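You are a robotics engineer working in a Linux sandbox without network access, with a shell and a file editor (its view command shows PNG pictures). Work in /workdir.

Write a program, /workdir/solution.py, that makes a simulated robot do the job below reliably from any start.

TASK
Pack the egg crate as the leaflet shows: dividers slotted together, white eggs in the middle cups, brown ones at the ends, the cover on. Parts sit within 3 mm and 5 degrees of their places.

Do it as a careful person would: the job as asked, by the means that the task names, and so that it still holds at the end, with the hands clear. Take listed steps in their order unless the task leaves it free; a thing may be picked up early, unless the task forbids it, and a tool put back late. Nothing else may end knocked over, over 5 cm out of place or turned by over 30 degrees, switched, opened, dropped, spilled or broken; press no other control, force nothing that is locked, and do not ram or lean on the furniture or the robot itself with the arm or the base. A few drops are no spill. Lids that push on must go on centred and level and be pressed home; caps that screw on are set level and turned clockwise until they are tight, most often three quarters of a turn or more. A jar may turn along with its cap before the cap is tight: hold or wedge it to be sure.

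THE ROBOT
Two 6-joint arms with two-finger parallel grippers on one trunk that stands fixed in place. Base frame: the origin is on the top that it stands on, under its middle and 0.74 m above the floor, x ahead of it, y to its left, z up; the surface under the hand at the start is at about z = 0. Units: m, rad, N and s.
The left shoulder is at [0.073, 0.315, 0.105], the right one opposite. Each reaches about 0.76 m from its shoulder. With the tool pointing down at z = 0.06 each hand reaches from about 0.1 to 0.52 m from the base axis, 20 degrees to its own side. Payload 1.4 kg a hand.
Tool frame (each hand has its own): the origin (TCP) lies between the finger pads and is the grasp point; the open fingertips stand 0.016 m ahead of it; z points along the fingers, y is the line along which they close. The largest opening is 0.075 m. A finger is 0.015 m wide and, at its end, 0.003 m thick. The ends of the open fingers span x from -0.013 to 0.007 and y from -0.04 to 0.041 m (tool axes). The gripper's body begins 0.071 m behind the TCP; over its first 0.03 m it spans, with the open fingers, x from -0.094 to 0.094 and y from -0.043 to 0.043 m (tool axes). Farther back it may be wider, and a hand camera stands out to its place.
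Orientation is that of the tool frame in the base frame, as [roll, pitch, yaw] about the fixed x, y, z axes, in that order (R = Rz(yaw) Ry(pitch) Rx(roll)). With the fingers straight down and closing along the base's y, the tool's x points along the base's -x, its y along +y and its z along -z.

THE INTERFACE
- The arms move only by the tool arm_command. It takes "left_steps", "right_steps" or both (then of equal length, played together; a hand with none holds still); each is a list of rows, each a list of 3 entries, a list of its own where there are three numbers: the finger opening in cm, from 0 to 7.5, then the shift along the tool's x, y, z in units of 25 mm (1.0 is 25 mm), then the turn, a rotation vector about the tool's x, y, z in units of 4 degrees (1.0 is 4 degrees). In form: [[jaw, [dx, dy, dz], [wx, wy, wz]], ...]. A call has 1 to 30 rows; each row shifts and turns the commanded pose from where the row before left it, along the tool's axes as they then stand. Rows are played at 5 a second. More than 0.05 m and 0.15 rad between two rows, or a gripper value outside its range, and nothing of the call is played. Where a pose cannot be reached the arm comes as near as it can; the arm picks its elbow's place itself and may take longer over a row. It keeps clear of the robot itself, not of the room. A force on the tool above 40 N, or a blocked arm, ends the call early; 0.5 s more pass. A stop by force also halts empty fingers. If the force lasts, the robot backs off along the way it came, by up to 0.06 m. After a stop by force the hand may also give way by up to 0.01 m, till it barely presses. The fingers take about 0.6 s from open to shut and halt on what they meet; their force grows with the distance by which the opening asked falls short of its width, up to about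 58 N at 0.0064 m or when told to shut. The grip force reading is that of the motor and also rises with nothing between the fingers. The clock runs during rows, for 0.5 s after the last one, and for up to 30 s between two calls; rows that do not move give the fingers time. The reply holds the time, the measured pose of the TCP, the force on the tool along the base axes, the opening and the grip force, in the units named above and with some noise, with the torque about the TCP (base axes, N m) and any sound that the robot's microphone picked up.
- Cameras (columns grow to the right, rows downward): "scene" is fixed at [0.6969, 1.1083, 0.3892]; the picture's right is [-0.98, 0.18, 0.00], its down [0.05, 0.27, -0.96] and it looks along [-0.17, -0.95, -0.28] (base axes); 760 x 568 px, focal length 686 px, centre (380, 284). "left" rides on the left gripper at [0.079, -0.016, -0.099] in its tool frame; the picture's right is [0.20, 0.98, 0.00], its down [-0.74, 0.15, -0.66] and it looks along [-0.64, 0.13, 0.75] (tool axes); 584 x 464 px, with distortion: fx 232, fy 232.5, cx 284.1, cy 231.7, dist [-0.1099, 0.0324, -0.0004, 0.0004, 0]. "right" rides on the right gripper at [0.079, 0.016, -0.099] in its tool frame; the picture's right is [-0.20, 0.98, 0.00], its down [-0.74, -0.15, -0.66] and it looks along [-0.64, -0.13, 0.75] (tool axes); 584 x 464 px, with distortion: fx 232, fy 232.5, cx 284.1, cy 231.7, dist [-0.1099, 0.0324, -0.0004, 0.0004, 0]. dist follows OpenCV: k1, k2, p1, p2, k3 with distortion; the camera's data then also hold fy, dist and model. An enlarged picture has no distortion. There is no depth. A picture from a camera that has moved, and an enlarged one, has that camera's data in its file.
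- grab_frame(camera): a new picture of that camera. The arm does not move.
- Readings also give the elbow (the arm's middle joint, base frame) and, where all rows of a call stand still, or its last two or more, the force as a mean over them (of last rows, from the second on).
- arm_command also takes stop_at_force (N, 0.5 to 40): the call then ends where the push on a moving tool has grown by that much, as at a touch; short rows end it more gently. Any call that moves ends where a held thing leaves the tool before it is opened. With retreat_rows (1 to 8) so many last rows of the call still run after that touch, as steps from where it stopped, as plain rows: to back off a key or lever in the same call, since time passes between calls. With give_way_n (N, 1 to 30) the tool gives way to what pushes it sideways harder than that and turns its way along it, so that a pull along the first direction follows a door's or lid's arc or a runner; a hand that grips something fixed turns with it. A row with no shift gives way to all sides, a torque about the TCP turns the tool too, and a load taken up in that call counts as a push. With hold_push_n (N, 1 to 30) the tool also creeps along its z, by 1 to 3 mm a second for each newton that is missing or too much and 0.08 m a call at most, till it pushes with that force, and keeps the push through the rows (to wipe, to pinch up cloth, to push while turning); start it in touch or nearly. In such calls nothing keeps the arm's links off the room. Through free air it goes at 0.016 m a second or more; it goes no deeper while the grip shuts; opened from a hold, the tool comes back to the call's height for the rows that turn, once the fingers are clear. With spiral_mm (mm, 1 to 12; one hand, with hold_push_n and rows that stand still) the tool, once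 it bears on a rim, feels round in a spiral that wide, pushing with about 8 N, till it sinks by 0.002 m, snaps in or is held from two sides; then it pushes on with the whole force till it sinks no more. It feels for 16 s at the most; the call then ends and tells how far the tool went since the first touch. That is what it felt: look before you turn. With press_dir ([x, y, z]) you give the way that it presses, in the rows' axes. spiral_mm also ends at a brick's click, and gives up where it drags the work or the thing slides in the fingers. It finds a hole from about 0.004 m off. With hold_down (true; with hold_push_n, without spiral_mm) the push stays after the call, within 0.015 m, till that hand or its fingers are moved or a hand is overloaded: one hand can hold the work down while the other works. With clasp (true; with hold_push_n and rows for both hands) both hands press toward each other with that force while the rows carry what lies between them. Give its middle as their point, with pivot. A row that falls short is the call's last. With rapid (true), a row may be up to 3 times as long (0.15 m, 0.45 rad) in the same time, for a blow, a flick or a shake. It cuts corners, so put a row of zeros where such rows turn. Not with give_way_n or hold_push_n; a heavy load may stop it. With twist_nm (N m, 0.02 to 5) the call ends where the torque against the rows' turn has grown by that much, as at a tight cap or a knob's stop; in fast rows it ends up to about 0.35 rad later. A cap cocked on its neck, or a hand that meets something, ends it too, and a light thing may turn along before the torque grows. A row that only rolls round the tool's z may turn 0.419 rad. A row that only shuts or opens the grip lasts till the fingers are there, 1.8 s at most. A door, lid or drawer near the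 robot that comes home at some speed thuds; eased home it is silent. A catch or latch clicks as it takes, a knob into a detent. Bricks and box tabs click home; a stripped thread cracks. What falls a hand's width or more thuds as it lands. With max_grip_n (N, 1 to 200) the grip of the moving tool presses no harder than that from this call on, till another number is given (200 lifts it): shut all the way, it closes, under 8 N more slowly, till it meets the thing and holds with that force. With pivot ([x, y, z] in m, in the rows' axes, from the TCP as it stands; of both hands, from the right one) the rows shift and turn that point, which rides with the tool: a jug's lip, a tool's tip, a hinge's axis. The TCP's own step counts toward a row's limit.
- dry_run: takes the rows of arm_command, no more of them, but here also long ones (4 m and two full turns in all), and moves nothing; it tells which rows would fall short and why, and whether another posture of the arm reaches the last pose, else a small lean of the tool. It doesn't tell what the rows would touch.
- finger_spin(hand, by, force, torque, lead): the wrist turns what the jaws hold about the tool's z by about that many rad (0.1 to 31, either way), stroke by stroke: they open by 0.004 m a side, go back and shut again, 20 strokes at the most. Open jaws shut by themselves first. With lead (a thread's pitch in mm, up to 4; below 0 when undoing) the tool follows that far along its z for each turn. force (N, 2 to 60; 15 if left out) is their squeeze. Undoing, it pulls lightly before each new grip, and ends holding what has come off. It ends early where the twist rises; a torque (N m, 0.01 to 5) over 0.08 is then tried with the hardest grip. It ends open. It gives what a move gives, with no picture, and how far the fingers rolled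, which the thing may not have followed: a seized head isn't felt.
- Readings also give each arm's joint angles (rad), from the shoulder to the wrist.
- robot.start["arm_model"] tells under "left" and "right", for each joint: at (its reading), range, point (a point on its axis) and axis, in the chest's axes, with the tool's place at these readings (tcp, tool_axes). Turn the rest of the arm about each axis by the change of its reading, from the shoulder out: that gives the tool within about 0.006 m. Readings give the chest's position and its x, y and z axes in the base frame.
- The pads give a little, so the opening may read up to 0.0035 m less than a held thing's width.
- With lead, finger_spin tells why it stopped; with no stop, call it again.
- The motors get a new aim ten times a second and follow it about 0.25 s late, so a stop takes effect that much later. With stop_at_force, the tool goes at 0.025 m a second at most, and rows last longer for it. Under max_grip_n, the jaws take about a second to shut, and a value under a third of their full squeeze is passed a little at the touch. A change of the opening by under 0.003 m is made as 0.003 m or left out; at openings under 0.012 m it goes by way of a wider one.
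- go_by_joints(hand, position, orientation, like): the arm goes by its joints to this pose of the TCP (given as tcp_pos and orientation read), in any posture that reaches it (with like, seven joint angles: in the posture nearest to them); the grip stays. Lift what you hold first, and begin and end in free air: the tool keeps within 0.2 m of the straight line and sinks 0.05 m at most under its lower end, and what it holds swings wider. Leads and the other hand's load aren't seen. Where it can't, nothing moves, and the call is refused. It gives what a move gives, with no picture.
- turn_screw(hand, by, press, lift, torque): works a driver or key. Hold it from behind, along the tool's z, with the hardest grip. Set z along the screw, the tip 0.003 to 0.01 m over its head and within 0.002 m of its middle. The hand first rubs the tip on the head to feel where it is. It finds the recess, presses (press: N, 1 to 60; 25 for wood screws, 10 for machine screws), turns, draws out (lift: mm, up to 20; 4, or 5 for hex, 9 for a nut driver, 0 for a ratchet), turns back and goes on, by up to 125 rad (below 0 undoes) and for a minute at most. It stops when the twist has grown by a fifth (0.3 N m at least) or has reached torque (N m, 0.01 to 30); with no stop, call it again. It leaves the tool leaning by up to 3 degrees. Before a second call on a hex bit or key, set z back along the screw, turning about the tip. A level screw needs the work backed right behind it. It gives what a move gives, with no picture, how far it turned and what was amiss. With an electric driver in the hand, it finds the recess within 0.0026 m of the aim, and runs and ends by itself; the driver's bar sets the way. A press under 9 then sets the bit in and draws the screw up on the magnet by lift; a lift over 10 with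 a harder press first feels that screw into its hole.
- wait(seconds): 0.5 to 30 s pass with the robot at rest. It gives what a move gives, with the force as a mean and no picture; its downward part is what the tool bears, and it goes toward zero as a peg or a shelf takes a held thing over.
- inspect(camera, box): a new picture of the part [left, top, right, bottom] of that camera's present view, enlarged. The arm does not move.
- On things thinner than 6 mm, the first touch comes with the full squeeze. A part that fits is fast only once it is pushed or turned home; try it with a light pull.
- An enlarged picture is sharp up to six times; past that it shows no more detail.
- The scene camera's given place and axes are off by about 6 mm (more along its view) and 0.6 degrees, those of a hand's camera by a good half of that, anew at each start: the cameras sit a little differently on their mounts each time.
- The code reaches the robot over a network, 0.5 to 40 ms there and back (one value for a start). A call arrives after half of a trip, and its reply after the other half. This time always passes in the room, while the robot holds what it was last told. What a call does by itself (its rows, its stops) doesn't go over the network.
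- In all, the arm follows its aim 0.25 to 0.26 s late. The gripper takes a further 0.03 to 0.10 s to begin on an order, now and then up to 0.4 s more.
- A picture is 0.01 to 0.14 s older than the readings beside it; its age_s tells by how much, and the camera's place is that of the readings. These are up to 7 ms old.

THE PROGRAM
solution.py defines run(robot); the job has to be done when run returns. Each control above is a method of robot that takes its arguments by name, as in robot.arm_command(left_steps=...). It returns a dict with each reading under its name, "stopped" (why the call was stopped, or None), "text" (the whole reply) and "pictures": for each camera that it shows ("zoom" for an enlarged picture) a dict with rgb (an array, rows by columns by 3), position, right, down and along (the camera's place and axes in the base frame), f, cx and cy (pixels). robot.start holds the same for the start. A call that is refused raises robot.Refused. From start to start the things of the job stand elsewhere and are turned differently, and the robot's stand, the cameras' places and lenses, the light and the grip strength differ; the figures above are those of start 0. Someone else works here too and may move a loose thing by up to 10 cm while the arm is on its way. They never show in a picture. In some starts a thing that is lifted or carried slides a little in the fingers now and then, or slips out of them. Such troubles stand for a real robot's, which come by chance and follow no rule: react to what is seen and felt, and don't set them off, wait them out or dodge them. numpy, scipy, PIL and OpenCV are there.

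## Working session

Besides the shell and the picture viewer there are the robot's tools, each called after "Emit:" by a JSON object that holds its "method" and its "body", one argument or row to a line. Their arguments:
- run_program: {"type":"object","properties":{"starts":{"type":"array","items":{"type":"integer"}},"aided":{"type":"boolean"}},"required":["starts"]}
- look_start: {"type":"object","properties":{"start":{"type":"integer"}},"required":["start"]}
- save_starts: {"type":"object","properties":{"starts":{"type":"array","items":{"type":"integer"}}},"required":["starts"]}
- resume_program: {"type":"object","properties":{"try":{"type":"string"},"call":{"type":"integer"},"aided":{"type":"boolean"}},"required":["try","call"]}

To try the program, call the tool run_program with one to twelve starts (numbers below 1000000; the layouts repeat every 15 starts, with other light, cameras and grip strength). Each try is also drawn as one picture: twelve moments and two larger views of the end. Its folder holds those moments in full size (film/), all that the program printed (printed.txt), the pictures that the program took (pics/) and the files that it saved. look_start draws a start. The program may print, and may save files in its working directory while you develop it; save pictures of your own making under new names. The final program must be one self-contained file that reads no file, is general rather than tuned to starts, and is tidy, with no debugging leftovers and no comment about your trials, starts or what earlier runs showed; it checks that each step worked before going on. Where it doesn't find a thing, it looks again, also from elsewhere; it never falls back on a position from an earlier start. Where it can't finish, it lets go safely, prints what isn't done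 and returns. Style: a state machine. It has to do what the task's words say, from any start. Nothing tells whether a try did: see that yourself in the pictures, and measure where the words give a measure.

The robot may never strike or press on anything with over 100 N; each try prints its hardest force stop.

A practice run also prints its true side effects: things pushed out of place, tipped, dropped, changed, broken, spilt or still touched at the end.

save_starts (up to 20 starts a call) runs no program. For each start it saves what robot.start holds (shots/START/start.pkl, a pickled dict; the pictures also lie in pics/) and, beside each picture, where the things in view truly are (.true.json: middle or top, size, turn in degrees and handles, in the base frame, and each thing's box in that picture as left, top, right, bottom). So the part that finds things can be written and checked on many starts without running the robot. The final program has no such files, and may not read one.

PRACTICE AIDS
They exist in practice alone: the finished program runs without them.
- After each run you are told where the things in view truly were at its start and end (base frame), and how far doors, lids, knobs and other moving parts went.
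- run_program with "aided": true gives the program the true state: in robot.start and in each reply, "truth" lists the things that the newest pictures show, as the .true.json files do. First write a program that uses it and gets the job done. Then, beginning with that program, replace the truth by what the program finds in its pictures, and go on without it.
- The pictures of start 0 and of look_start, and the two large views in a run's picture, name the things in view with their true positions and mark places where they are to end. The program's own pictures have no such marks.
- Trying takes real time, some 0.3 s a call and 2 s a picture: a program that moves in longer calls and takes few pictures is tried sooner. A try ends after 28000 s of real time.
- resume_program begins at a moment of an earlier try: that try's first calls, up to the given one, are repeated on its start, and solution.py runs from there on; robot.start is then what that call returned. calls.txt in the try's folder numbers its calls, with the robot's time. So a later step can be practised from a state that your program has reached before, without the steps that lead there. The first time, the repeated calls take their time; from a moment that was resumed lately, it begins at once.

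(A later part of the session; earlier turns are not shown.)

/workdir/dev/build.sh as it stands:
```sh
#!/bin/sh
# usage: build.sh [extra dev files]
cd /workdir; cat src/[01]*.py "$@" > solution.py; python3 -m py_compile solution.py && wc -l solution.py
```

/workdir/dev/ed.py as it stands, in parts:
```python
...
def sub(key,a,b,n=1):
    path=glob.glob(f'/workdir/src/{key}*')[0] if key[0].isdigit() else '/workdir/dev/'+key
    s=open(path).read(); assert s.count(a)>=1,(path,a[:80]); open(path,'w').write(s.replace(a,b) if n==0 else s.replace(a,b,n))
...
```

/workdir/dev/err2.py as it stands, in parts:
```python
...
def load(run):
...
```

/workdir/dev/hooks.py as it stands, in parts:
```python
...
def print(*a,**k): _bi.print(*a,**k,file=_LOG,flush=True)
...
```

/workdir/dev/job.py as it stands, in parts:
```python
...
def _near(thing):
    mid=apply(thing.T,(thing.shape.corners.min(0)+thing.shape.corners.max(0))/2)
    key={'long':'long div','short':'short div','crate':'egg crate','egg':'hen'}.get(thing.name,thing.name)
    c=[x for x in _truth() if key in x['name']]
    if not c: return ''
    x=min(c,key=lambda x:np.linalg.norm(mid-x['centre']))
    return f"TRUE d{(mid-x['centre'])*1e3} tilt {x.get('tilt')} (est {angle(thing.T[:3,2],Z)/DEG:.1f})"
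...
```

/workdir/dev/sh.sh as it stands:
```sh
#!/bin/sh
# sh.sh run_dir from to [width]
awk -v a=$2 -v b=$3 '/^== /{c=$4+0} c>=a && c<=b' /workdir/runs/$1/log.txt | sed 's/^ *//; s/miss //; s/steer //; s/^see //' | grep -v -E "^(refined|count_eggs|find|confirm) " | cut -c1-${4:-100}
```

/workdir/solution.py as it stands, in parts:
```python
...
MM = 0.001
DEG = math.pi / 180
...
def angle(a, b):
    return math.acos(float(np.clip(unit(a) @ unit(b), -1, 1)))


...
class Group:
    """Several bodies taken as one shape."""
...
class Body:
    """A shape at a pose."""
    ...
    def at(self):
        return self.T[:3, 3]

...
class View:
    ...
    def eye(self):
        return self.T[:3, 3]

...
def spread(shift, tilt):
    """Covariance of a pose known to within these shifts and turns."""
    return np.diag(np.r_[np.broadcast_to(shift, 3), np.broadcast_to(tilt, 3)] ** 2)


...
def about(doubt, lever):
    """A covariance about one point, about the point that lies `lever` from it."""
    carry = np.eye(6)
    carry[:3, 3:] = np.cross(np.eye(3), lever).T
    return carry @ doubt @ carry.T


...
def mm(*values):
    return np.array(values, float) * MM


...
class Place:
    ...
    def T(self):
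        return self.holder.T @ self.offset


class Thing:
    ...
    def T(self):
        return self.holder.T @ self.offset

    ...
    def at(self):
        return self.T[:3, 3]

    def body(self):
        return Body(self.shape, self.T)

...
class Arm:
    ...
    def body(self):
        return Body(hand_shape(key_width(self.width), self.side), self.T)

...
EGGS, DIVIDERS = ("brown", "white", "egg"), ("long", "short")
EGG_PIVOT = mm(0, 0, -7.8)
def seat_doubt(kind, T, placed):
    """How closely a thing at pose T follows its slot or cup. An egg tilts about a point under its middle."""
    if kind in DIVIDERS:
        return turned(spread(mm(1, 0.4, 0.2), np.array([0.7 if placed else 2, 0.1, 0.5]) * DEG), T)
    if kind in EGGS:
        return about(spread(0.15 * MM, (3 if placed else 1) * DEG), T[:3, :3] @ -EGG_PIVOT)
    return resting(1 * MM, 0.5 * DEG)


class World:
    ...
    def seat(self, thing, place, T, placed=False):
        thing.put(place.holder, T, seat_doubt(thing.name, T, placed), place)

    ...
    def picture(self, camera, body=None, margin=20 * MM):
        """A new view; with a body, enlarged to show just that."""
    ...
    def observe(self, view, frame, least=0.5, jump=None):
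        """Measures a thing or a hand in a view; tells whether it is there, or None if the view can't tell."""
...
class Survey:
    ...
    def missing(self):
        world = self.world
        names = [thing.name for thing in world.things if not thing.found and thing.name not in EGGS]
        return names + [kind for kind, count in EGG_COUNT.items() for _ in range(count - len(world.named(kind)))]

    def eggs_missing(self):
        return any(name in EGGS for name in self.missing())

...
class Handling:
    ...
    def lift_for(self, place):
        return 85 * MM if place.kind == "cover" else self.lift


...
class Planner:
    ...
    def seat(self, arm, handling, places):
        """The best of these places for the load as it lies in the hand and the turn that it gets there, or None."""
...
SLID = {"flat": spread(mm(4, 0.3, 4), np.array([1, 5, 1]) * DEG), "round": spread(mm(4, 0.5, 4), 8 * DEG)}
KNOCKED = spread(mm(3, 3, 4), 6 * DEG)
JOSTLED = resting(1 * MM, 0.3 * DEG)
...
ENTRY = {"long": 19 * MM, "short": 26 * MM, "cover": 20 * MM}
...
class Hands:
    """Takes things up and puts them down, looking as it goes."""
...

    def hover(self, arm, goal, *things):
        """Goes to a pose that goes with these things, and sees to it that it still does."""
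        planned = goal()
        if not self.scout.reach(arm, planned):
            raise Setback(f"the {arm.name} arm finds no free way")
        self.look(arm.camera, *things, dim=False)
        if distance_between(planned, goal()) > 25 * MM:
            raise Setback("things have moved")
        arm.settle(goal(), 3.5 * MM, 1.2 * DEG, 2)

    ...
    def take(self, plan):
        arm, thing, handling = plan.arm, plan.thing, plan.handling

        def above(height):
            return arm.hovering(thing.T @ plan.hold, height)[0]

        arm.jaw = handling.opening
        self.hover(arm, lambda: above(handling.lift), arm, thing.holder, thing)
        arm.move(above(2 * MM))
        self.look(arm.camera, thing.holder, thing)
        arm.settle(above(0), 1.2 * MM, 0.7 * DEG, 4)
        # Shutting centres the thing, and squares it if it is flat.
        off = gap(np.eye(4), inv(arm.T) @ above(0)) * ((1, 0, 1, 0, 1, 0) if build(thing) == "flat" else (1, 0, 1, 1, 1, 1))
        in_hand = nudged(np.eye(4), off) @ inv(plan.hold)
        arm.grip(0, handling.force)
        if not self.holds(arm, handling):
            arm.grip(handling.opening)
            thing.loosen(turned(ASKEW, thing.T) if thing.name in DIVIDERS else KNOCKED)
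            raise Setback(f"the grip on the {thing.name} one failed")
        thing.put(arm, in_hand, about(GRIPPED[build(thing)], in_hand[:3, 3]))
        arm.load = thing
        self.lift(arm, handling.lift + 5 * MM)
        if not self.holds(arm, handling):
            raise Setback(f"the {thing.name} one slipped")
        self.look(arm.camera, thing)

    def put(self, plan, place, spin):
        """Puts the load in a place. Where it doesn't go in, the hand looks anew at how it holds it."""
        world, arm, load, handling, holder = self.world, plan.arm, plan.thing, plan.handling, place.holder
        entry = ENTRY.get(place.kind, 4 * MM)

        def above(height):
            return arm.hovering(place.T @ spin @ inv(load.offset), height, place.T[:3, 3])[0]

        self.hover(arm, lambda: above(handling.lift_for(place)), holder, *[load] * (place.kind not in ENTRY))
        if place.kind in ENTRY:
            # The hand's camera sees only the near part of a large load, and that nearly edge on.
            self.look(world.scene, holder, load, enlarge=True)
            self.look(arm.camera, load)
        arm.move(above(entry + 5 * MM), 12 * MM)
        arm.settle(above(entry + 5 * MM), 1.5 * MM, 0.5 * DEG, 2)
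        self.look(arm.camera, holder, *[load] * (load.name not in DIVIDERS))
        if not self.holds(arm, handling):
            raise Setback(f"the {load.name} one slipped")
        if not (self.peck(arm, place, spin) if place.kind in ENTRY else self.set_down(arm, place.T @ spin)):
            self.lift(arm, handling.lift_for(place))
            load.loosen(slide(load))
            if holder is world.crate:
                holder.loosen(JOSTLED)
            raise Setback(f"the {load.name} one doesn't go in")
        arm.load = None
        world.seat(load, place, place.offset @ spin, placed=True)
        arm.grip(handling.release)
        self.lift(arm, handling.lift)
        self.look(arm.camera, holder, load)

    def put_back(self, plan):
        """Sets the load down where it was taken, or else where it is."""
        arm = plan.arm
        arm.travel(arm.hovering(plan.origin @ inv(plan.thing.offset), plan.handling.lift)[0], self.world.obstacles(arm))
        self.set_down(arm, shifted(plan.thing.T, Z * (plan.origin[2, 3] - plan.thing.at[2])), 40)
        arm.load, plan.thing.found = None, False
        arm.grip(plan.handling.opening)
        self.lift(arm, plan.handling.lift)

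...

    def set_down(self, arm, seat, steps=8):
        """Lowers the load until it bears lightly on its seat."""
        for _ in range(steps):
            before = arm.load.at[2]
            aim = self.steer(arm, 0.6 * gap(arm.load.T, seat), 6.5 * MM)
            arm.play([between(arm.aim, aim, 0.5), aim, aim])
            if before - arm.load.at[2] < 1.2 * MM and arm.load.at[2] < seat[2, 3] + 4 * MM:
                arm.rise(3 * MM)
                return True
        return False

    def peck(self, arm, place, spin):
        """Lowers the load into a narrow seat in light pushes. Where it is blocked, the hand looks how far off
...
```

```bash
cd /workdir; python3 dev/sum.py 32; grep -n "PLAN" runs/032_start5/log.txt | tail -5; tail -90 runs/032_start5/log.txt | cut -c1-120 | head -70
```

```text
#### 032_start5
[[] leaf 11/-0.8 cove 9/-0.2 crat 9/-0.8 long 8/-0.3 b10 w10 w10 b10 b10(tilt 78/0 h-74) b9(tilt 2/0 h-137)] L:long/25 <10 pecks> L:short/20 <9 pecks> L:short/15 <10 pecks> L:brown/10(SHELL 102,-76,29->brown 335,207) L:brown/0(SHELL 182,211,29->brown 421,290) L:white/20 L:white/10 L:brown/10 L:brown/10 INSP l0/0.0 s0/0.1 s0/0.1 b2/1.7 w0/0.7 w1/1.6 b2/0.4 b1/1.6 b1/1.1 L:cover/70(HANDLE_FROM_AFAR 726,176,-0->spot 310,480) 
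  *333 Setback: the cover one doesn't go in.* <8 pecks> 
  *349 Setback: the cover one doesn't go in.* <8 pecks> 
  *366 Setback: the cover one doesn't go in.* <8 pecks> 
  *382 Setback: the cover one doesn't go in.* <8 pecks> 
  *398 Setback: the cover one doesn't go in.* <8 pecks> 
  *415 Not done: cover not in place.*
#### 032_start8
[[] leaf 1/0.1 cove 2/0.0 crat 3/-0.0 long 2/-0.1 e76 b2 w2 b2 w2 b7(tilt 85/84 h-43) b6(tilt 92/101 h-173)] L:long/0 <9 pecks> L:short/10 <8 pecks> L:short/0 <9 pecks> R:brown/9(SHELL 265,-375,21->egg 346,-318) R:brown/20(SHELL 507,-243,22->brown 218,119) 
  *153 The brown one doesn't sit well.* L:brown/24(SHELL 214,122,41->brown 218,119) R:white/10 R:white/20 R:brown/10 J:brown R:brown/20 R:brown/16 
  *297 The brown one doesn't sit well.* 
  *297 The brown one doesn't sit well.* INSP l0/0.2 s0/0.1 s0/0.3 b4/4.0 w1/0.4 b2/1.9 w1/1.2 b11/8.1 b1/2.3 R:brown/16(SHELL 233,62,41->brown 233,61) J:brown L:brown/2(SHELL_TIGHTLY 335,147,41->brown 336,148) 
  *357 The brown one doesn't sit well.* INSP l0/0.1 s0/0.0 s0/0.0 b6/5.0 w1/0.7 b2/2.1 w1/0.9 b2/2.0 b2/2.1 R:brown/5(SHELL 234,62,41->brown 233,61) INSP l0/0.1 s0/0.0 s0/0.1 b1/1.0 w1/0.8 b2/2.1 w1/0.9 b2/2.2 b2/2.2 L:cover/20(HANDLE 471,389,-0->cover 285,104) J:cover <5 pecks> 
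  *420 The crate is packed.*
#### 032_start9
[[] leaf 16/-1.5 cove 21/-2.0 crat 16/-0.8 long 22/-0.8 b10 w9 w11 b10 b9 b15(tilt 109/113 h-156)] L:long/30 <11 pecks> L:short/25 <8 pecks> L:short/20 <8 pecks> L:brown/17(SHELL 345,154,23->egg 222,49) L:white/10 L:white/10 L:brown/10 L:brown/10 L:brown/10 L:brown/17 
  *326 The brown one doesn't sit well.* INSP l0/0.2 s0/0.1 s0/0.1 b1/2.0 w1/1.9 w3/2.7 b1/0.7 b1/1.3 b3/3.5 L:brown/23(SHELL_TIGHTLY 496,140,41->brown 497,139) INSP l0/0.2 s0/0.1 s0/0.2 b1/2.1 w2/2.0 w3/2.9 b1/0.5 b1/1.5 b1/1.8 L:cover/50(END 745,182,0->spot 310,480) J:cover L:cover/20(HANDLE 310,480,0->cover 439,177) 
  *388 Setback: the left arm stopped: stopped in row 8 (left hand): the held thing left the tool; the commanded pose * SEARCH@398 [[]] L:cover/25(HANDLE 299,478,-0->cover 440,175) 
  *423 The crate is packed.*
#### 032_start10
[[] leaf 6/0.3 cove 8/0.5 crat 5/0.3 long 6/0.4 b3 b3 w4 b5 w5 b6(tilt 86/84 h-87)] L:long/35 <15 pecks> L:short/25 <10 pecks> L:short/25 <6 pecks> R:brown/36(SHELL 199,-165,21->brown 425,221) 
  *167 Setback: the right arm finds no free way.* R:brown/26(SHELL 199,-165,21->egg 196,-74) L:white/10 L:white/10 L:brown/10 L:brown/10 L:brown/20 R:brown/16(SHELL 191,-71,38->egg 140,-19) L:brown/16 INSP l0/0.6 s0/0.1 s0/0.2 b2/2.6 b1/1.4 w2/2.3 b1/1.5 w0/0.1 b2/3.0 DRAG@367 L:cover/50(END 757,247,-0->spot 310,390) 
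  *387 Setback: the left arm stopped: stopped in row 7 (left hand): the held thing left the tool; the commanded pose * SEARCH@399 [[]] L:cover/50(END 748,246,0->spot 310,360) L:cover/20(HANDLE 310,360,0->cover 492,218) 
  *455 The crate is packed.*
388:   PLAN left white at [90.42 15.49 38.28] BY_SHELL cost 1.57 tilt 20 -> white [377.37 248.1   40.71]
412:   PLAN left white at [256.19  69.94  38.43] BY_SHELL cost 1.11 tilt 10 -> white [419.38 205.31  40.67]
437:   PLAN left brown at [145.86  70.51  38.24] BY_SHELL cost 1.12 tilt 10 -> brown [376.48 163.44  40.68]
462:   PLAN left brown at [200.77  15.09  38.49] BY_SHELL cost 1.12 tilt 10 -> brown [462.35 247.31  40.64]
528:   PLAN left cover at [725.76 176.22  -0.11] BY_HANDLE_FROM_AFAR cost 4.91 tilt 70 -> spot [310. 480.   0.]
   see v111 left cover: s0.24 n11 (-0.8 -0.4 -0.1 | 0.21 0.06 -0.03)
   see v111 left cover wide: s0.33 n15 (-1.7 1.4 -0.1 | -0.10 -0.08 2.28)
      grip (0, 200) -> 15.5 54.0
   see v112 left cover: s0.48 n13 (-0.9 -0.4 0.4 | -0.18 0.44 -0.22)
   see v112 left cover wide: s0.48 n13 (-0.2 0.4 2.8 | 0.73 -0.64 -0.33)
    cover TRUE d[-10.27  -0.71   0.32] tilt 1 (est 0.4)
== put call 333 cpu 89
   see v113 left cover: s0.04 n1 (-0.0 0.1 -0.0 | 0.06 0.03 0.01)
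   see v113 left cover wide: s0.25 n7 (0.7 2.9 2.7 | 2.91 -0.71 -0.12)
   see v114 left cover: s0.04 n1 (0.1 0.0 -0.1 | 0.02 -0.06 -0.04)
   see v114 left cover wide: s0.33 n10 (0.1 -0.1 -3.2 | 0.98 -0.39 -0.05)
      steer z 8.3 miss (0.0 -0.5 -5.0 | -0.05 -0.16 0.09) drop 6.5 Fz -1.2
      steer z 6.5 miss (-2.1 -3.0 -3.9 | -0.83 0.89 -0.28) drop 6.5 Fz 3.2
      steer z 6.2 miss (-2.1 -2.9 -3.7 | -0.85 0.76 -0.40) drop 6.5 Fz 2.3
      steer z 6.0 miss (-1.4 -1.8 -3.6 | -0.53 0.61 -0.42) drop 6.5 Fz 1.5
      steer z 6.1 miss (-1.0 -0.9 -3.7 | -0.24 0.45 -0.40) drop 6.5 Fz 0.7
      steer z 5.9 miss (-0.6 -0.4 -3.6 | -0.08 0.30 -0.32) drop 6.5 Fz 2.7
      steer z 5.6 miss (-0.1 0.2 -3.4 | 0.07 0.24 -0.11) drop 6.5 Fz 1.1
      steer z 5.6 miss (0.1 -0.2 -3.4 | 0.06 0.22 -0.21) drop 6.5 Fz 0.9
Setback: the cover one doesn't go in.
== recover call 349 cpu 90
== choose call 349 cpu 90
== put call 349 cpu 90
   see v115 left cover: s0.39 n12 (0.1 2.1 -2.7 | 2.11 -0.38 0.31)
   see v115 left cover wide: s0.40 n14 (-0.1 1.7 -3.1 | 2.00 -0.18 -0.07)
   see v116 left cover: s0.31 n10 (-0.3 1.7 -4.0 | 1.44 0.05 0.11)
   see v116 left cover wide: s0.31 n10 (-0.2 1.7 -4.0 | 1.45 0.06 0.05)
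      steer z 8.3 miss (0.6 -0.7 -5.0 | -0.09 -0.09 -0.17) drop 6.5 Fz -0.8
      steer z 6.1 miss (-1.8 -3.1 -3.7 | -0.85 0.75 -0.46) drop 6.5 Fz 4.2
      steer z 6.0 miss (-1.7 -3.1 -3.6 | -0.82 0.74 -0.50) drop 6.5 Fz 2.9
      steer z 5.8 miss (-1.5 -2.0 -3.5 | -0.53 0.63 -0.49) drop 6.5 Fz 1.3
      steer z 5.8 miss (-0.7 -0.6 -3.5 | -0.18 0.37 -0.39) drop 6.5 Fz 1.3
      steer z 5.9 miss (0.0 -0.6 -3.5 | -0.07 0.30 -0.28) drop 6.5 Fz 0.0
      steer z 5.5 miss (-0.3 -0.2 -3.3 | -0.07 0.24 -0.07) drop 6.5 Fz 1.5
      steer z 5.5 miss (-0.3 -0.2 -3.3 | -0.07 0.24 -0.07) drop 6.5 Fz 1.1
Setback: the cover one doesn't go in.
== recover call 365 cpu 91
== choose call 366 cpu 91
== put call 366 cpu 91
   see v117 left cover: s0.38 n12 (-0.2 1.4 -4.5 | 1.18 0.03 0.08)
   see v117 left cover wide: s0.33 n11 (0.3 1.9 -3.8 | 1.46 -0.45 0.80)
   see v118 left cover: s0.31 n10 (0.1 2.2 -3.0 | 1.98 -0.17 0.09)
   see v118 left cover wide: s0.32 n11 (0.4 2.2 -2.3 | 2.37 -0.36 -0.02)
      steer z 9.4 miss (-0.0 -1.0 -5.7 | -0.21 0.10 -0.12) drop 6.5 Fz -0.6
      steer z 5.8 miss (-1.8 -2.3 -3.5 | -0.61 0.63 -0.25) drop 6.5 Fz 3.2
      steer z 5.7 miss (-1.9 -2.6 -3.4 | -0.61 0.63 -0.32) drop 6.5 Fz 3.6
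      steer z 5.9 miss (-1.9 -2.2 -3.5 | -0.62 0.63 -0.35) drop 6.5 Fz 1.2
      steer z 6.0 miss (-1.4 -1.2 -3.6 | -0.31 0.48 -0.47) drop 6.5 Fz 0.9
      steer z 5.8 miss (-0.7 -0.4 -3.5 | -0.10 0.36 -0.29) drop 6.5 Fz 1.0
      steer z 5.5 miss (-0.2 -0.0 -3.3 | 0.06 0.22 -0.17) drop 6.5 Fz 0.6
      steer z 5.5 miss (-0.2 -0.0 -3.3 | 0.06 0.22 -0.17) drop 6.5 Fz 0.1
Setback: the cover one doesn't go in.
== recover call 382 cpu 92
== choose call 382 cpu 92
== put call 382 cpu 92
   see v119 left cover: s0.34 n11 (-0.2 1.2 -4.0 | 1.34 0.09 -0.22)
   see v119 left cover wide: s0.32 n10 (-0.1 1.5 -2.9 | 1.93 -0.11 -0.24)
   see v120 left cover: s0.28 n9 (0.1 1.7 -2.3 | 2.25 -0.26 -0.12)
   see v120 left cover wide: s0.31 n10 (-0.3 0.3 -6.1 | 0.17 0.53 -0.28)
      steer z 8.2 miss (0.3 -0.4 -4.9 | -0.15 0.04 -0.03) drop 6.5 Fz -1.5
      steer z 6.0 miss (-1.9 -3.3 -3.6 | -1.00 0.71 -0.48) drop 6.5 Fz 3.0
      steer z 5.8 miss (-1.8 -3.2 -3.5 | -0.93 0.71 -0.49) drop 6.5 Fz 2.3
      steer z 5.7 miss (-1.5 -2.6 -3.4 | -0.63 0.61 -0.55) drop 6.5 Fz 1.2
      steer z 5.7 miss (-0.7 -0.8 -3.4 | -0.18 0.29 -0.31) drop 6.5 Fz 1.8
      steer z 5.5 miss (-0.2 -0.5 -3.3 | -0.02 0.19 -0.37) drop 6.5 Fz 1.3
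      steer z 5.6 miss (-0.2 -0.1 -3.4 | 0.05 0.14 -0.19) drop 6.5 Fz 0.9
      steer z 5.5 miss (-0.0 -0.1 -3.3 | 0.06 0.13 -0.12) drop 6.5 Fz 1.7
Setback: the cover one doesn't go in.
== recover call 397 cpu 94
== choose call 398 cpu 94
```

```bash
cd /workdir; cat src/03_view.py; sed -n 120,199p src/02_shape.py
```

```text
# ---------------------------------------------------------------- pictures and edge fitting

CHANNEL_WEIGHT = np.array([0.6, 1.5, 1.0])
DRAWS = np.random.default_rng(0).normal(size=(1500, 6))


class View:
    """A picture with its camera."""

    def __init__(self, picture):
        self.rgb = np.asarray(picture["rgb"])
        self.height, self.width = self.rgb.shape[:2]
        axes = np.column_stack([picture["right"], picture["down"], picture["along"]])
        self.T = pose(Rotation.from_matrix(axes).as_matrix(), picture["position"])
        self.focal = np.array([picture["f"], picture.get("fy", picture["f"])])
        self.centre = np.array([picture["cx"], picture["cy"]]) - 0.5
        self.dist = np.array(picture.get("dist", np.zeros(5)), float)
        log = np.log(self.rgb.astype(np.float32) + 16)
        self.colour = np.dstack([log.mean(2), log[..., 0] - log[..., 1], log[..., 1] - log[..., 2]])
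        self.blurred = {}
        self.camera = None

    @property
    def eye(self):
        return self.T[:3, 3]

    def smooth(self, sigma):
        if sigma not in self.blurred:
            self.blurred[sigma] = cv2.GaussianBlur(self.colour, (0, 0), sigma)
        return self.blurred[sigma]

    def _distort(self, xy):
        k1, k2, p1, p2, k3 = self.dist
        x, y = xy[..., 0], xy[..., 1]
        rr = np.minimum(x * x + y * y, 4.0)
        gain = 1 + rr * (k1 + rr * (k2 + rr * k3))
        return np.stack([x * gain + 2 * p1 * x * y + p2 * (rr + 2 * x * x),
                         y * gain + 2 * p2 * x * y + p1 * (rr + 2 * y * y)], -1)

    def project(self, points):
        local = (np.asarray(points) - self.eye) @ self.T[:3, :3]
        xy = local[..., :2] / np.maximum(local[..., 2:], 1e-4)
        return (self._distort(xy) if self.dist.any() else xy) * self.focal + self.centre

    def rays(self, pixels):
        seen = (np.asarray(pixels, float) - self.centre) / self.focal
        xy = seen.copy()
        for _ in range(8 if self.dist.any() else 0):
            xy += seen - self._distort(xy)
        return unit(np.concatenate([xy, np.ones_like(xy[..., :1])], -1)) @ self.T[:3, :3].T

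    def on_level(self, pixels, z):
        rays = self.rays(pixels)
        return self.eye + rays * (z - self.eye[2]) / np.minimum(rays[..., 2:], -1e-3)

    def inside(self, pixels, margin=3):
        u, v = pixels[..., 0], pixels[..., 1]
        return (u >= margin) & (v >= margin) & (u <= self.width - 1 - margin) & (v <= self.height - 1 - margin)

    def scale(self, point):
        """Pixels per metre at this point."""
        return self.focal[0] / max(np.linalg.norm(point - self.eye), 0.02)


def sample(image, pixels):
    """The image's values at a table of pixels."""
    parts = np.array_split(pixels.astype(np.float32), len(pixels) // 30000 + 1)
    return np.concatenate([cv2.remap(image, part, None, cv2.INTER_LINEAR, borderMode=cv2.BORDER_REPLICATE) for part in parts])


class Edges:
    """The edge points of a body that a view should show, with the colour step expected across each."""

    def __init__(self, view, body, others=(), side=1.3, least=0.12):
        points, tangents = body.shape.edges(apply(inv(body.T), view.eye))
        world = apply(body.T, points)
        pixels = view.project(world)
        along = view.project(world + 1e-4 * tangents @ body.T[:3, :3].T) - pixels
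        keep = np.flatnonzero(view.inside(pixels) & (np.linalg.norm(along, axis=1) > 2e-5 * view.scale(body.at)))
        bodies = [body, *others]
        reach = np.linalg.norm(world[keep] - view.eye, axis=1)
        dist, _, surface, _ = cast_all(bodies, view.eye, unit(world[keep] - view.eye))
        hidden = dist < reach - np.where((surface == BROWN) | (surface == WHITE), 6 * MM, 0.3 * MM)
        keep, reach = keep[~hidden], reach[~hidden]
        across = unit(along[keep]) @ np.array([[0, 1.0], [-1.0, 0]])
        if not len(keep):
            self.index = keep
            return
        side = max(side, 0.4 * MM * view.scale(body.at))
        sides = [cast_all(bodies, view.eye, view.rays(pixels[keep] + sign * side * across)) for sign in (-1, 1)]
        colours, clear = [], np.ones(len(keep), bool)
        for dist, normal, surface, index in sides:
            colour = COLOURS[surface]
            colour[:, 0] += 0.45 * (np.maximum(normal[:, 2], 0) - 1) * (surface < BROWN)
            colour[:, 0] -= 0.25 * (dist > reach + 5 * MM) * (surface != HAND)
            colours.append(colour)
            clear &= (index == 0) | (dist > reach - 1.5 * MM)
        step = (colours[1] - colours[0]) * CHANNEL_WEIGHT
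        self.rounded = isinstance(body.shape, EggShape)
        clear &= ((np.linalg.norm(step, axis=1) > least) | self.rounded) & ((sides[0][3] == 0) | (sides[1][3] == 0))
        self.view, self.index = view, keep[clear]
        self.points, self.tangents = points[self.index], tangents[self.index]
        self.across, self.step = across[clear], step[clear]
        beyond = [(dist > reach + 3 * MM) | (index != 0) for dist, _, _, index in sides]
        self.outward = (beyond[1] * 1.0 - beyond[0])[clear]

    def __len__(self):
        return len(self.index)

    def search(self, T, reach, blur):
        """Looks across each edge for its colour step: the pixels found and how well they agree.
        The shading of a rounded thing can't be foreseen, so there the step is taken as it shows."""
        pixels = self.view.project(apply(T, self.points))
        stride = max(0.5, blur / 2)
        offsets = np.arange(-math.ceil(reach / stride) - 2, math.ceil(reach / stride) + 3) * stride
        line = pixels[:, None] + offsets[None, :, None] * self.across[:, None]
        along = self.across[:, None, ::-1] * (1, -1)
        image = self.view.smooth(blur)
        profile = sum(sample(image, line + k * blur * along) for k in (-1.5, 0, 1.5)) / 3 * CHANNEL_WEIGHT
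        slope = (profile[:, 2:] - profile[:, :-2]) * (1.3 * math.hypot(blur, 0.7) / stride)
        step = profile[:, -1] - profile[:, 0] if self.rounded else self.step
        size = np.maximum(np.linalg.norm(step, axis=1), 0.12)[:, None]
        response = np.einsum("nsc,nc->ns", slope, step) / size
        alike = response / (np.linalg.norm(slope, axis=2) + 1e-6)
        middle, offsets = response[:, 1:-1], offsets[2:-2]
        peak = (middle >= response[:, :-2]) & (middle > response[:, 2:]) & self.view.inside(line[:, 2:-2], 2)
        merit = peak * np.clip((middle - 0.03) / (0.4 * size), 0, 1) * np.clip((alike[:, 1:-1] - 0.3) / 0.4, 0, 1)
        strength = np.clip(middle / size, 0, 1)
        best = (merit * (1 + strength) * np.exp(-0.5 * (offsets / (0.7 * reach)) ** 2)).argmax(1)
        rows = np.arange(len(best))
        left, top, right = (response[rows, best + k] for k in range(3))
        fine = np.clip(0.5 * (left - right) / np.minimum(left - 2 * top + right, -1e-9), -0.5, 0.5)
        return pixels + (offsets[best] + fine * stride)[:, None] * self.across, merit[rows, best]

    def linearised(self, T, found):
        """Distances to the pixels found, and their derivatives by the body's shift and turn."""
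        world = apply(T, self.points)
        pixels = self.view.project(world)
        by_shift = np.column_stack([((self.view.project(world + 1e-5 * axis) - pixels) * self.across).sum(1) / 1e-5
                                    for axis in (X, Y, Z)])
        return ((found - pixels) * self.across).sum(1), np.c_[by_shift, np.cross(world - T[:3, 3], by_shift)]


class Fit:
    """A pose found in a picture. Of the edge points `expected` there, `count` show; `info` and `pull` are
    the curvature and the slope of the edges' misfit at that pose."""

    def __init__(self, T, count=0, expected=0, info=None, pull=None):
        self.T, self.count, self.expected, self.info, self.pull = T, count, expected, info, pull
        self.support = count / max(expected, 25)


def spread(shift, tilt):
    """Covariance of a pose known to within these shifts and turns."""
    return np.diag(np.r_[np.broadcast_to(shift, 3), np.broadcast_to(tilt, 3)] ** 2)


def turned(doubt, axes):
    """A covariance given along these axes, along the axes that they are given in."""
    frame = np.kron(np.eye(2), axes[:3, :3])
    return frame @ doubt @ frame.T


def about(doubt, lever):
    """A covariance about one point, about the point that lies `lever` from it."""
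    carry = np.eye(6)
    carry[:3, 3:] = np.cross(np.eye(3), lever).T
    return carry @ doubt @ carry.T


def fit_pose(view, body, doubt, others=(), reaches=(5, 3, 2, 1.5), anchor=None):
    """Moves the body until its edges lie on those in the view; `doubt` is its covariance about `anchor`.
    Blur and rounded corners make a thing look a little larger or smaller, so that swell is fitted too."""
    swell, swell_doubt = 0.0, 0.3 + 0.2 * MM * view.scale(body.at)
    T, anchor, prior = body.T, body.T if anchor is None else anchor, np.linalg.inv(doubt)
    for reach in reaches:
        edges = Edges(view, Body(body.shape, T), others, side=max(1.3, reach / 4))
        if len(edges) < 8:
            return Fit(T)
        found, merit = edges.search(T, reach, max(0.6, reach / 5))
        for width in (0.6, 0.4, 0.3, 0.3, 0.3):
            miss, J = edges.linearised(T, found)
            rest = miss - swell * edges.outward
            weight = merit / (1 + (rest / (width * reach)) ** 2) ** 2 / max(0.6, reach / 3) ** 2
            out = weight * edges.outward
            firm = out @ edges.outward + 3 / swell_doubt ** 2
            info = J.T @ (J * weight[:, None]) - np.outer(out @ J, out @ J) / firm
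            pull = J.T @ (weight * miss) - (out @ J) * (out @ miss) / firm
            step = np.linalg.solve(info + prior, pull + prior @ gap(T, anchor))
            T, pull, swell = nudged(T, step), pull - info @ step, out @ (miss - J @ step) / firm
    good = (merit > 0.4) & (np.abs(rest) < 0.7 * reach)
    return Fit(T, int(good.sum()), len(good), info, pull)


def edge_scores(view, body, moves, others, blur):
    """How well the body's edges agree with the view after each of these shifts and turns."""
    edges = Edges(view, body, others, side=max(1.3, blur))
    if len(edges) < 8:
        return np.zeros(len(moves))
    pick = slice(None, None, len(edges) // 260 + 1)
    image = view.smooth(blur)
    slopes = [cv2.Sobel(image, cv2.CV_32F, dx, 1 - dx, scale=blur / 3) for dx in (1, 0)]
    arms = edges.points[pick] @ body.T[:3, :3].T
    across, step = edges.across[pick], edges.step[pick]
    pixels = view.project(arms @ turn(moves[:, 3:]).swapaxes(1, 2) + body.at + moves[:, None, :3])
    weights = (step * CHANNEL_WEIGHT / np.maximum((step ** 2).sum(1, keepdims=True), 0.015)).astype(np.float32)
    response = sum((sample(slope, pixels) * weights).sum(2) * across[:, k] for k, slope in enumerate(slopes))
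    return (np.clip(response / 0.5, -0.3, 1) * view.inside(pixels)).mean(1)


def pixel_doubt(view, body, doubt):
    """How many pixels the body's corners may lie off where they are expected."""
    moves = DRAWS[:24] @ np.linalg.cholesky(doubt).T
    arms = body.shape.corners[::len(body.shape.corners) // 12 + 1] @ body.T[:3, :3].T
    pixels = view.project(arms @ turn(moves[:, 3:]).swapaxes(1, 2) + body.at + moves[:, None, :3])
    return float(np.median(np.linalg.norm(pixels.std(0), axis=1)))


def search_pose(view, body, doubt, others=()):
    """Finds the body anywhere within its doubt: tries poses from coarse to fine, then fits the edges."""
    root, size = np.linalg.cholesky(doubt), pixel_doubt(view, body, doubt)
    starts, width, blur = np.zeros((1, 6)), 1.6, float(np.clip(size / 3, 1.5, 8))
    while size * width > 2.5:
        count = len(DRAWS) // len(starts) * len(starts)
        draws = np.repeat(starts, count // len(starts), 0) + DRAWS[:count] * width
        scores = edge_scores(view, body, draws @ root.T, others, round(blur, 1)) - 0.001 * (draws ** 2).sum(1)
        width, blur, starts = width * 0.3, max(blur * 0.55, 1.2), []
        for k in np.argsort(-scores)[:150]:
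            if len(starts) < 5 and all(np.linalg.norm(draws[k] - other) > 2 * width for other in starts):
                starts.append(draws[k])
        starts = np.array(starts)
    best = None
    for start in starts[:2]:
        fit = fit_pose(view, Body(body.shape, nudged(body.T, root @ start)), 2 * doubt, others, anchor=body.T)
        best = fit if best is None or fit.count > best.count else best
        if best.support > 0.85:
            break
    return best

    def distance(self, points):
        radius = np.linalg.norm(points[:, :2], axis=1)
        slope = self.slope[::6]
        reach = self.r[::6] * np.sin(slope) + self.z[::6] * np.cos(slope)
        return (radius[:, None] * np.sin(slope) + points[:, 2:] * np.cos(slope) - reach).max(1)

    def cast(self, eye, rays):
        """Meets each ray with the ellipsoid that is as wide as the egg at that height."""
        t = -rays @ eye
        for _ in range(3):
            swell = 1 + self.taper * np.clip((eye[2] + t * rays[:, 2]) / self.axes[2], -1, 1)
            axes = self.axes * np.c_[swell, swell, np.ones(len(rays))] - 0.2 * MM
            o, d = eye / axes, rays / axes
            a, b = (d * d).sum(1), (d * o).sum(1)
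            root = b * b - a * ((o * o).sum(1) - 1)
            t = (-b - np.sqrt(np.maximum(root, 0))) / a
        normal = unit((o + t[:, None] * d) / axes)
        return np.where((root > 0) & (t > 0), t, np.inf), normal, np.full(len(rays), self.surface)


class Group:
    """Several bodies taken as one shape."""

    def __init__(self, bodies):
        self.bodies = bodies
        self.corners = np.vstack([apply(body.T, body.shape.corners) for body in bodies])

    def edges(self, eye):
        parts = [(body.T, *body.shape.edges(apply(inv(body.T), eye))) for body in self.bodies]
        return (np.vstack([apply(T, points) for T, points, _ in parts]),
                np.vstack([tangents @ T[:3, :3].T for T, _, tangents in parts]))

    def cast(self, eye, rays):
        return cast_all(self.bodies, eye, rays)[:3]


class Body:
    """A shape at a pose."""

    def __init__(self, shape, T):
        self.shape, self.T = shape, T
        self.low, self.high = shape.corners.min(0), shape.corners.max(0)

    @property
    def at(self):
        return self.T[:3, 3]

    def near_rays(self, eye, rays):
        """Indices of the rays that pass through the body's bounding box."""
        o, d = apply(inv(self.T), eye), rays @ self.T[:3, :3] + 1e-12
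        a, b = (self.low - o) / d, (self.high - o) / d
        return np.flatnonzero(np.maximum(a, b).min(1) > np.maximum(np.minimum(a, b).max(1), 0))

    def cast(self, eye, rays):
        dist, normal, surface = self.shape.cast(apply(inv(self.T), eye), rays @ self.T[:3, :3])
        return dist, normal @ self.T[:3, :3].T, surface

    def distance(self, points, cap):
        """Each point's distance, counted up to `cap`."""
        local = apply(inv(self.T), points)
        near = ((local > self.low - cap) & (local < self.high + cap)).all(-1)
        result = np.full(near.shape, cap)
        if near.any():
            result[near] = np.minimum(self.shape.distance(local[near]), cap)
        return result


def cast_all(bodies, eye, rays):
    """First hits among the bodies: distance, normal, surface and the body's index (-1: the table)."""
    dist, normal = np.full(len(rays), np.inf), np.tile(Z, (len(rays), 1))
    surface, index = np.full(len(rays), TABLE), np.full(len(rays), -1)
    for k, body in enumerate(bodies):
        near = body.near_rays(eye, rays)
        if len(near):
            d, n, s = body.cast(eye, rays[near])
            first = d < dist[near]
            hit = near[first]
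            dist[hit], normal[hit], surface[hit], index[hit] = d[first], n[first], s[first], k
    return dist, normal, surface, index
```

```bash
cd /workdir; sh dev/sh.sh 032_start8 128 182 110 | grep -v "^z " | head -70; echo ...; sh dev/sh.sh 032_start8 215 335 110 | grep -E "brown|PLAN|==" | head -90
```

```text
== choose call 138 cpu 33
PLAN right brown at [ 507.4  -243.4    22.36] BY_SHELL cost 4.17 tilt 20 -> brown [218.16 119.34  41.01]
== take call 142 cpu 36
v47 right right: s0.64 n94 (0.9 0.4 -0.4 | 0.09 -0.15 0.25)
v47 right brown: s0.95 n61 (0.4 -1.7 -0.7 | -4.61 -1.04 -0.12)
v48 right brown: s0.84 n54 (0.0 0.0 -0.5 | -2.08 -1.28 0.24)
grip (0, 14) -> 41.5 11.1
v49 right brown: s0.85 n50 (1.8 -0.0 0.2 | 0.11 -2.18 -0.50)
brown TRUE d[7.85 0.39 0.26] tilt 99 (est 100.4)
== put call 153 cpu 37
v50 right crate: s0.99 n190 (1.0 -0.3 -2.4 | 1.13 0.74 -0.28)
v50 right brown: s0.65 n37 (-0.5 0.6 -0.2 | -0.72 -1.16 -0.65)
HELD brown est-true [-0.1   0.95  2.05] yaw 79.8 tilt 45/46.0
v51 right crate: s0.98 n204 (2.3 -0.4 -0.2 | 0.42 0.06 -0.24)
v51 right brown: s0.88 n50 (0.1 -0.2 -0.8 | -0.34 -0.28 -0.01)
HELD brown est-true [0.55 0.61 0.92] yaw 79.1 tilt 43/45.4
grip (0.052000000000000005,) -> 51.7 0.1
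v52 right crate: s0.95 n180 (-0.3 -0.5 -0.4 | 0.47 0.13 0.01)
v52 right brown: s0.97 n62 (0.2 0.1 0.7 | 0.18 2.75 -1.24)
The brown one doesn't sit well.
brown TRUE d[ 6.82  0.38 -0.99] tilt 40 (est 44.3)
== choose call 166 cpu 39
PLAN left brown at [213.82 122.38  41.01] BY_SHELL cost 1.79 tilt 24 -> brown [218.41 119.44  40.95]
== take call 166 cpu 40
v53 left left: s0.94 n135 (0.1 0.0 0.0 | 0.00 0.15 -0.04)
v53 left crate: s0.89 n509 (0.3 -0.9 -1.0 | -0.25 0.18 -0.17)
v53 left brown: s0.86 n55 (0.3 -0.2 1.0 | 2.51 3.74 0.11)
v54 left crate: s0.77 n370 (0.1 1.1 -0.3 | -0.14 -0.14 0.27)
v54 left brown: s0.89 n57 (-0.1 -0.0 0.4 | 0.72 1.17 0.06)
grip (0, 14) -> 41.5 10.8
v55 left brown: s0.97 n56 (1.7 -0.8 1.6 | -0.36 -1.46 0.40)
brown TRUE d[ 6.86  0.54 -0.79] tilt 39 (est 39.7)
== put call 177 cpu 41
v56 left crate: s0.97 n340 (-1.3 1.4 1.3 | 0.39 0.49 -0.03)
v56 left brown: s0.84 n48 (0.3 -0.3 -0.0 | 0.23 0.34 -0.03)
HELD brown est-true [0.43 0.93 0.31] yaw 74.9 tilt 7/6.3
v57 left crate: s0.98 n227 (-0.6 -0.5 0.4 | 0.04 0.27 -0.14)
v57 left brown: s0.88 n50 (0.2 -0.2 0.3 | 0.75 -0.09 0.03)
HELD brown est-true [-0.12  0.47  0.48] yaw 75.1 tilt 2/0.2
grip (0.052000000000000005,) -> 51.7 0.1
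v58 left crate: s0.98 n314 (-0.3 0.2 0.5 | 0.17 0.31 0.03)
v58 left brown: s0.91 n58 (0.3 0.1 0.3 | -0.86 1.01 0.04)
brown TRUE d[ 6.99  0.58 -0.04] tilt 1 (est 1.4)
...
== put call 220 cpu 48
== choose call 233 cpu 50
PLAN right brown at [ 270.   -161.72   38.11] BY_SHELL cost 0.97 tilt 10 -> brown [232.88  61.18  40.94]
== take call 233 cpu 51
v71 right brown: s0.72 n46 (0.1 0.3 -0.2 | -0.61 -0.19 -0.05)
v72 right brown: s0.80 n43 (0.1 -0.2 -0.8 | 0.45 -0.29 0.00)
v73 right brown: s0.51 n29 (-4.9 0.1 -3.5 | 2.85 7.76 1.46)
v73 right brown wide: s0.85 n50 (-1.9 0.7 -12.1 | 14.07 -1.70 -8.45)
JUMP brown
brown TRUE d[ 6.08 -0.51  2.8 ] tilt 14 (est 11.4)
== put call 242 cpu 52
v74 right brown: s0.88 n52 (0.3 2.2 -2.4 | 1.99 -0.37 -3.62)
HELD brown est-true [-0.59 -2.13  2.84] yaw -2.4 tilt 6/1.5
v75 right brown: s0.85 n50 (-0.1 0.1 -0.0 | -9.39 -0.71 3.67)
HELD brown est-true [-1.28 -2.17  3.3 ] yaw -0.2 tilt 7/4.3
v76 right brown: s0.92 n59 (0.4 0.3 0.7 | -4.68 2.67 0.23)
brown TRUE d[ 7.26  0.62 -0.03] tilt 4 (est 3.2)
== choose call 255 cpu 54
PLAN right brown at [ 270.6  -239.69   38.08] BY_SHELL cost 1.53 tilt 20 -> brown [349.58  89.52  41.05]
== take call 255 cpu 54
v77 right brown: s0.77 n47 (-0.1 0.5 -0.4 | -0.51 -0.34 -0.10)
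v78 right brown: s0.90 n45 (-0.2 -0.2 -1.0 | 0.80 -0.73 0.05)
v79 right brown: s0.90 n53 (1.9 0.1 0.1 | 0.40 -1.32 -0.48)
brown TRUE d[ 8.91 -0.64  0.16] tilt 1 (est 0.8)
== put call 263 cpu 55
v80 right brown: s0.84 n49 (0.7 1.0 -1.3 | 1.69 -2.03 0.06)
HELD brown est-true [-0.32 -0.41  0.44] yaw -0.4 tilt 2/0.5
v81 right brown: s0.97 n56 (0.3 0.5 -0.6 | 1.33 -0.07 -0.16)
HELD brown est-true [-0.47 -0.96 -0.22] yaw 0.5 tilt 2/0.2
v82 right brown: s0.84 n46 (-0.1 0.1 0.4 | -1.13 -0.08 -0.01)
brown TRUE d[6.51 0.64 0.05] tilt 2 (est 1.0)
== choose call 275 cpu 58
PLAN right brown at [ 354.5  -317.58   37.97] BY_SHELL cost 2.30 tilt 16 -> brown [335.35 147.79  41.06]
== take call 275 cpu 61
v83 right brown: s0.89 n57 (-1.4 0.2 -0.5 | -0.42 -8.08 0.68)
v84 right brown: s0.88 n56 (-1.7 0.3 -0.3 | 0.21 -10.21 1.02)
v85 right brown: s0.73 n44 (-0.6 -0.4 -3.6 | -0.42 -3.26 -0.76)
brown TRUE d[ 9.51  1.32 -0.91] tilt 26 (est 38.0)
== put call 285 cpu 62
v86 right brown: s0.80 n47 (1.8 2.2 -0.6 | 5.85 -2.23 -0.73)
HELD brown est-true [1.   0.73 2.04] yaw 4.5 tilt 12/1.1
v87 right brown: s0.70 n30 (0.9 1.0 -0.9 | 0.79 -0.54 -0.34)
HELD brown est-true [0.38 0.66 1.45] yaw 4.8 tilt 10/0.2
v88 right brown: s0.78 n39 (-0.5 -0.5 -0.3 | 3.38 -2.50 0.12)
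brown TRUE d[6.98 1.55 0.01] tilt 11 (est 2.2)
== choose call 297 cpu 65
== inspect call 297 cpu 65
v89 left brown: s0.92 n44 (0.3 0.1 -0.1 | -0.53 0.37 0.15)
v89 left brown: s0.87 n39 (0.1 0.1 0.1 | -0.59 1.16 -0.04)
v89 left brown: s0.90 n45 (-0.6 -0.9 0.1 | 5.38 -4.02 0.11)
v89 left brown: s1.00 n56 (0.1 0.1 0.0 | 0.06 1.40 -0.16)
v90 left brown: s0.97 n56 (-0.1 -0.3 -0.0 | -0.22 1.11 -0.08)
v90 left brown: s1.00 n44 (-0.1 0.1 -0.2 | -0.73 -0.59 0.02)
v90 left brown: s0.95 n42 (-0.1 -0.1 -0.3 | 0.65 -0.48 0.01)
v90 left brown: s0.89 n50 (-0.1 -0.1 -0.0 | -0.02 0.51 -0.01)
The brown one doesn't sit well.
The brown one doesn't sit well.
INSP brown None TRUE d[ 7.37  0.57 -0.1 ] tilt 4 (est 4.0)
INSP brown (0.1 0.3 0.0 | -0.17 2.37 120.22) TRUE d[ 6.69  0.6  -0.01] tilt 2 (est 1.9)
INSP brown None TRUE d[6.8  0.73 0.01] tilt 11 (est 8.1)
INSP brown (0.3 0.0 -0.0 | 2.65 1.36 134.98) TRUE d[ 7.2   0.59 -0.1 ] tilt 1 (est 2.3)
== choose call 303 cpu 70
PLAN right brown at [233.37  61.57  40.9 ] BY_SHELL cost 2.04 tilt 16 -> brown [232.98  61.16  40.91]
== take call 303 cpu 70
v91 right brown: s0.81 n46 (-0.3 -0.3 0.5 | 0.28 -0.19 -0.05)
v92 right brown: s0.80 n40 (-0.1 -0.3 0.1 | 0.16 -0.33 0.22)
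v93 right brown: s0.54 n30 (0.6 2.0 0.1 | 2.04 -0.70 0.53)
v93 right brown wide: s0.70 n39 (3.3 5.7 -1.8 | 7.21 -5.76 3.63)
brown TRUE d[ 3.65 -3.41 -4.31] tilt 5 (est 4.5)
== put call 316 cpu 73
v94 right brown: s0.46 n26 (-0.3 0.6 1.1 | -0.28 0.39 0.53)
v94 right brown wide: s0.92 n54 (3.9 4.9 3.2 | 2.72 -0.81 -4.76)
JUMP brown
HELD brown est-true [-1.34 -0.32 -0.59] yaw -2.4 tilt 2/3.7
v95 right brown: s0.91 n53 (-0.0 -0.1 -0.2 | 0.07 -1.68 1.41)
HELD brown est-true [-0.67  0.48 -0.17] yaw -1.8 tilt 6/0.9
v96 right brown: s0.82 n47 (0.1 0.2 0.8 | -2.92 2.26 -0.07)
brown TRUE d[ 7.26  0.5  -0.03] tilt 5 (est 2.6)
== choose call 329 cpu 75
PLAN left brown at [334.84 146.78  41.03] BY_SHELL_TIGHTLY cost 2.95 tilt 2 -> brown [335.59 147.68  41.04]
== take call 329 cpu 80
v97 left brown: s0.89 n57 (-0.1 0.1 0.6 | 0.79 -0.41 0.23)
v98 left brown: s0.84 n47 (-0.1 0.1 0.0 | -0.07 -0.14 0.05)
v99 left brown: s0.93 n53 (-0.4 -0.3 -1.1 | 0.15 1.36 0.18)
brown TRUE d[7.6  2.06 1.1 ] tilt 11 (est 8.7)
```

```bash
cd /workdir; cp -r src bak/src_032; cat > /tmp/e.py <<'EOF'
exec(open('/workdir/dev/ed.py').read())
sub('13','''        world = self.world
        view = world.picture(camera, Body(Group([thing.body() for thing in things]), np.eye(4)) if enlarge else None)
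        for thing in things:
            if thing is Table:
                continue
''','''        world, things = self.world, [thing for thing in things if thing is not Table]
        view = world.picture(camera, Body(Group([thing.body() for thing in things]), np.eye(4)) if enlarge else None)
        for thing in things:
''')
sub('13','''    def hover(self, arm, goal, *things):''','''    def glance(self, egg):
        """Adds the scene camera's view of an egg, whose tilt toward the hand's camera hardly shows in that."""
        world = self.world
        world.observe(world.picture(world.scene, egg.body()), egg, 0.6, TILTED)

    def hover(self, arm, goal, *things):''')
sub('13','''KNOCKED = spread(mm(3, 3, 4), 6 * DEG)''','''KNOCKED, TILTED = spread(mm(3, 3, 4), 6 * DEG), spread(1 * MM, 8 * DEG)''')
sub('13','''        self.hover(arm, lambda: above(handling.lift_for(place)), holder, *[load] * (place.kind not in ENTRY))
        if place.kind in ENTRY:
''','''        self.hover(arm, lambda: above(handling.lift_for(place)), holder, *[load] * (load.name in EGGS))
        if load.name in EGGS:
            self.glance(load)
        else:
''')
sub('13','''        if not (self.peck(arm, place, spin) if place.kind in ENTRY else self.set_down(arm, place.T @ spin)):''',
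'''        leeway = 15 * MM if holder is Table else 4 * MM
        if not (self.peck(arm, place, spin) if place.kind in ENTRY else self.set_down(arm, place.T @ spin, leeway)):''')
sub('13','''plan.thing.at[2])), 40)''','''plan.thing.at[2])), 15 * MM, 40)''')
sub('13','''    def set_down(self, arm, seat, steps=8):
        """Lowers the load until it bears lightly on its seat."""''','''    def set_down(self, arm, seat, leeway, steps=8):
        """Lowers the load until it bears lightly; tells whether that is within the leeway of its seat."""''')
sub('13','''seat[2, 3] + 4 * MM:''','''seat[2, 3] + leeway:''')
sub('13','''        arm.jaw = handling.opening
        self.hover(arm, lambda: above(handling.lift), arm, thing.holder, thing)''','''        if thing.name in EGGS and angle(thing.T[:3, 2], Z) > 5 * DEG:
            self.glance(thing)
        arm.jaw = handling.opening
        self.hover(arm, lambda: above(handling.lift), arm, thing.holder, thing)''')
sub('08','''        return about(spread(0.15 * MM, (3 if placed else 1) * DEG), T[:3, :3] @ -EGG_PIVOT)''',
'''        tilt = 3 * DEG + angle(T[:3, 2], Z) / 5 if placed else 1 * DEG
        return about(spread(0.15 * MM, tilt), T[:3, :3] @ -EGG_PIVOT)''')
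EOF
python3 /tmp/e.py; cat dev/ed.py; python3 - <<'EOF'
s=open('/workdir/dev/hooks.py').read()
s+='''
_glance=Hands.glance
def _glance2(self,egg):
    a=angle(egg.T[:3,2],Z)/DEG; _glance(self,egg); print(f'   GLANCE {a:.1f} ->',_near(egg))
Hands.glance=_glance2
'''
open('/workdir/dev/hooks.py','w').write(s)
EOF
sh dev/build.sh dev/hooks.py dev/job.py; python3 -c "import ast;ast.parse(open('solution.py').read())"
```

```text
import glob
def sub(key,a,b,n=1):
    path=glob.glob(f'/workdir/src/{key}*')[0] if key[0].isdigit() else '/workdir/dev/'+key
    s=open(path).read(); assert s.count(a)>=1,(path,a[:80]); open(path,'w').write(s.replace(a,b) if n==0 else s.replace(a,b,n))
def cut(key,a,b,new):
    """replace from the start of a up to (not including) b"""
    path=glob.glob(f'/workdir/src/{key}*')[0] if key[0].isdigit() else '/workdir/dev/'+key
    s=open(path).read(); i=s.index(a); j=len(s) if b is None else s.index(b,i); open(path,'w').write(s[:i]+new+s[j:])
2429 solution.py
```

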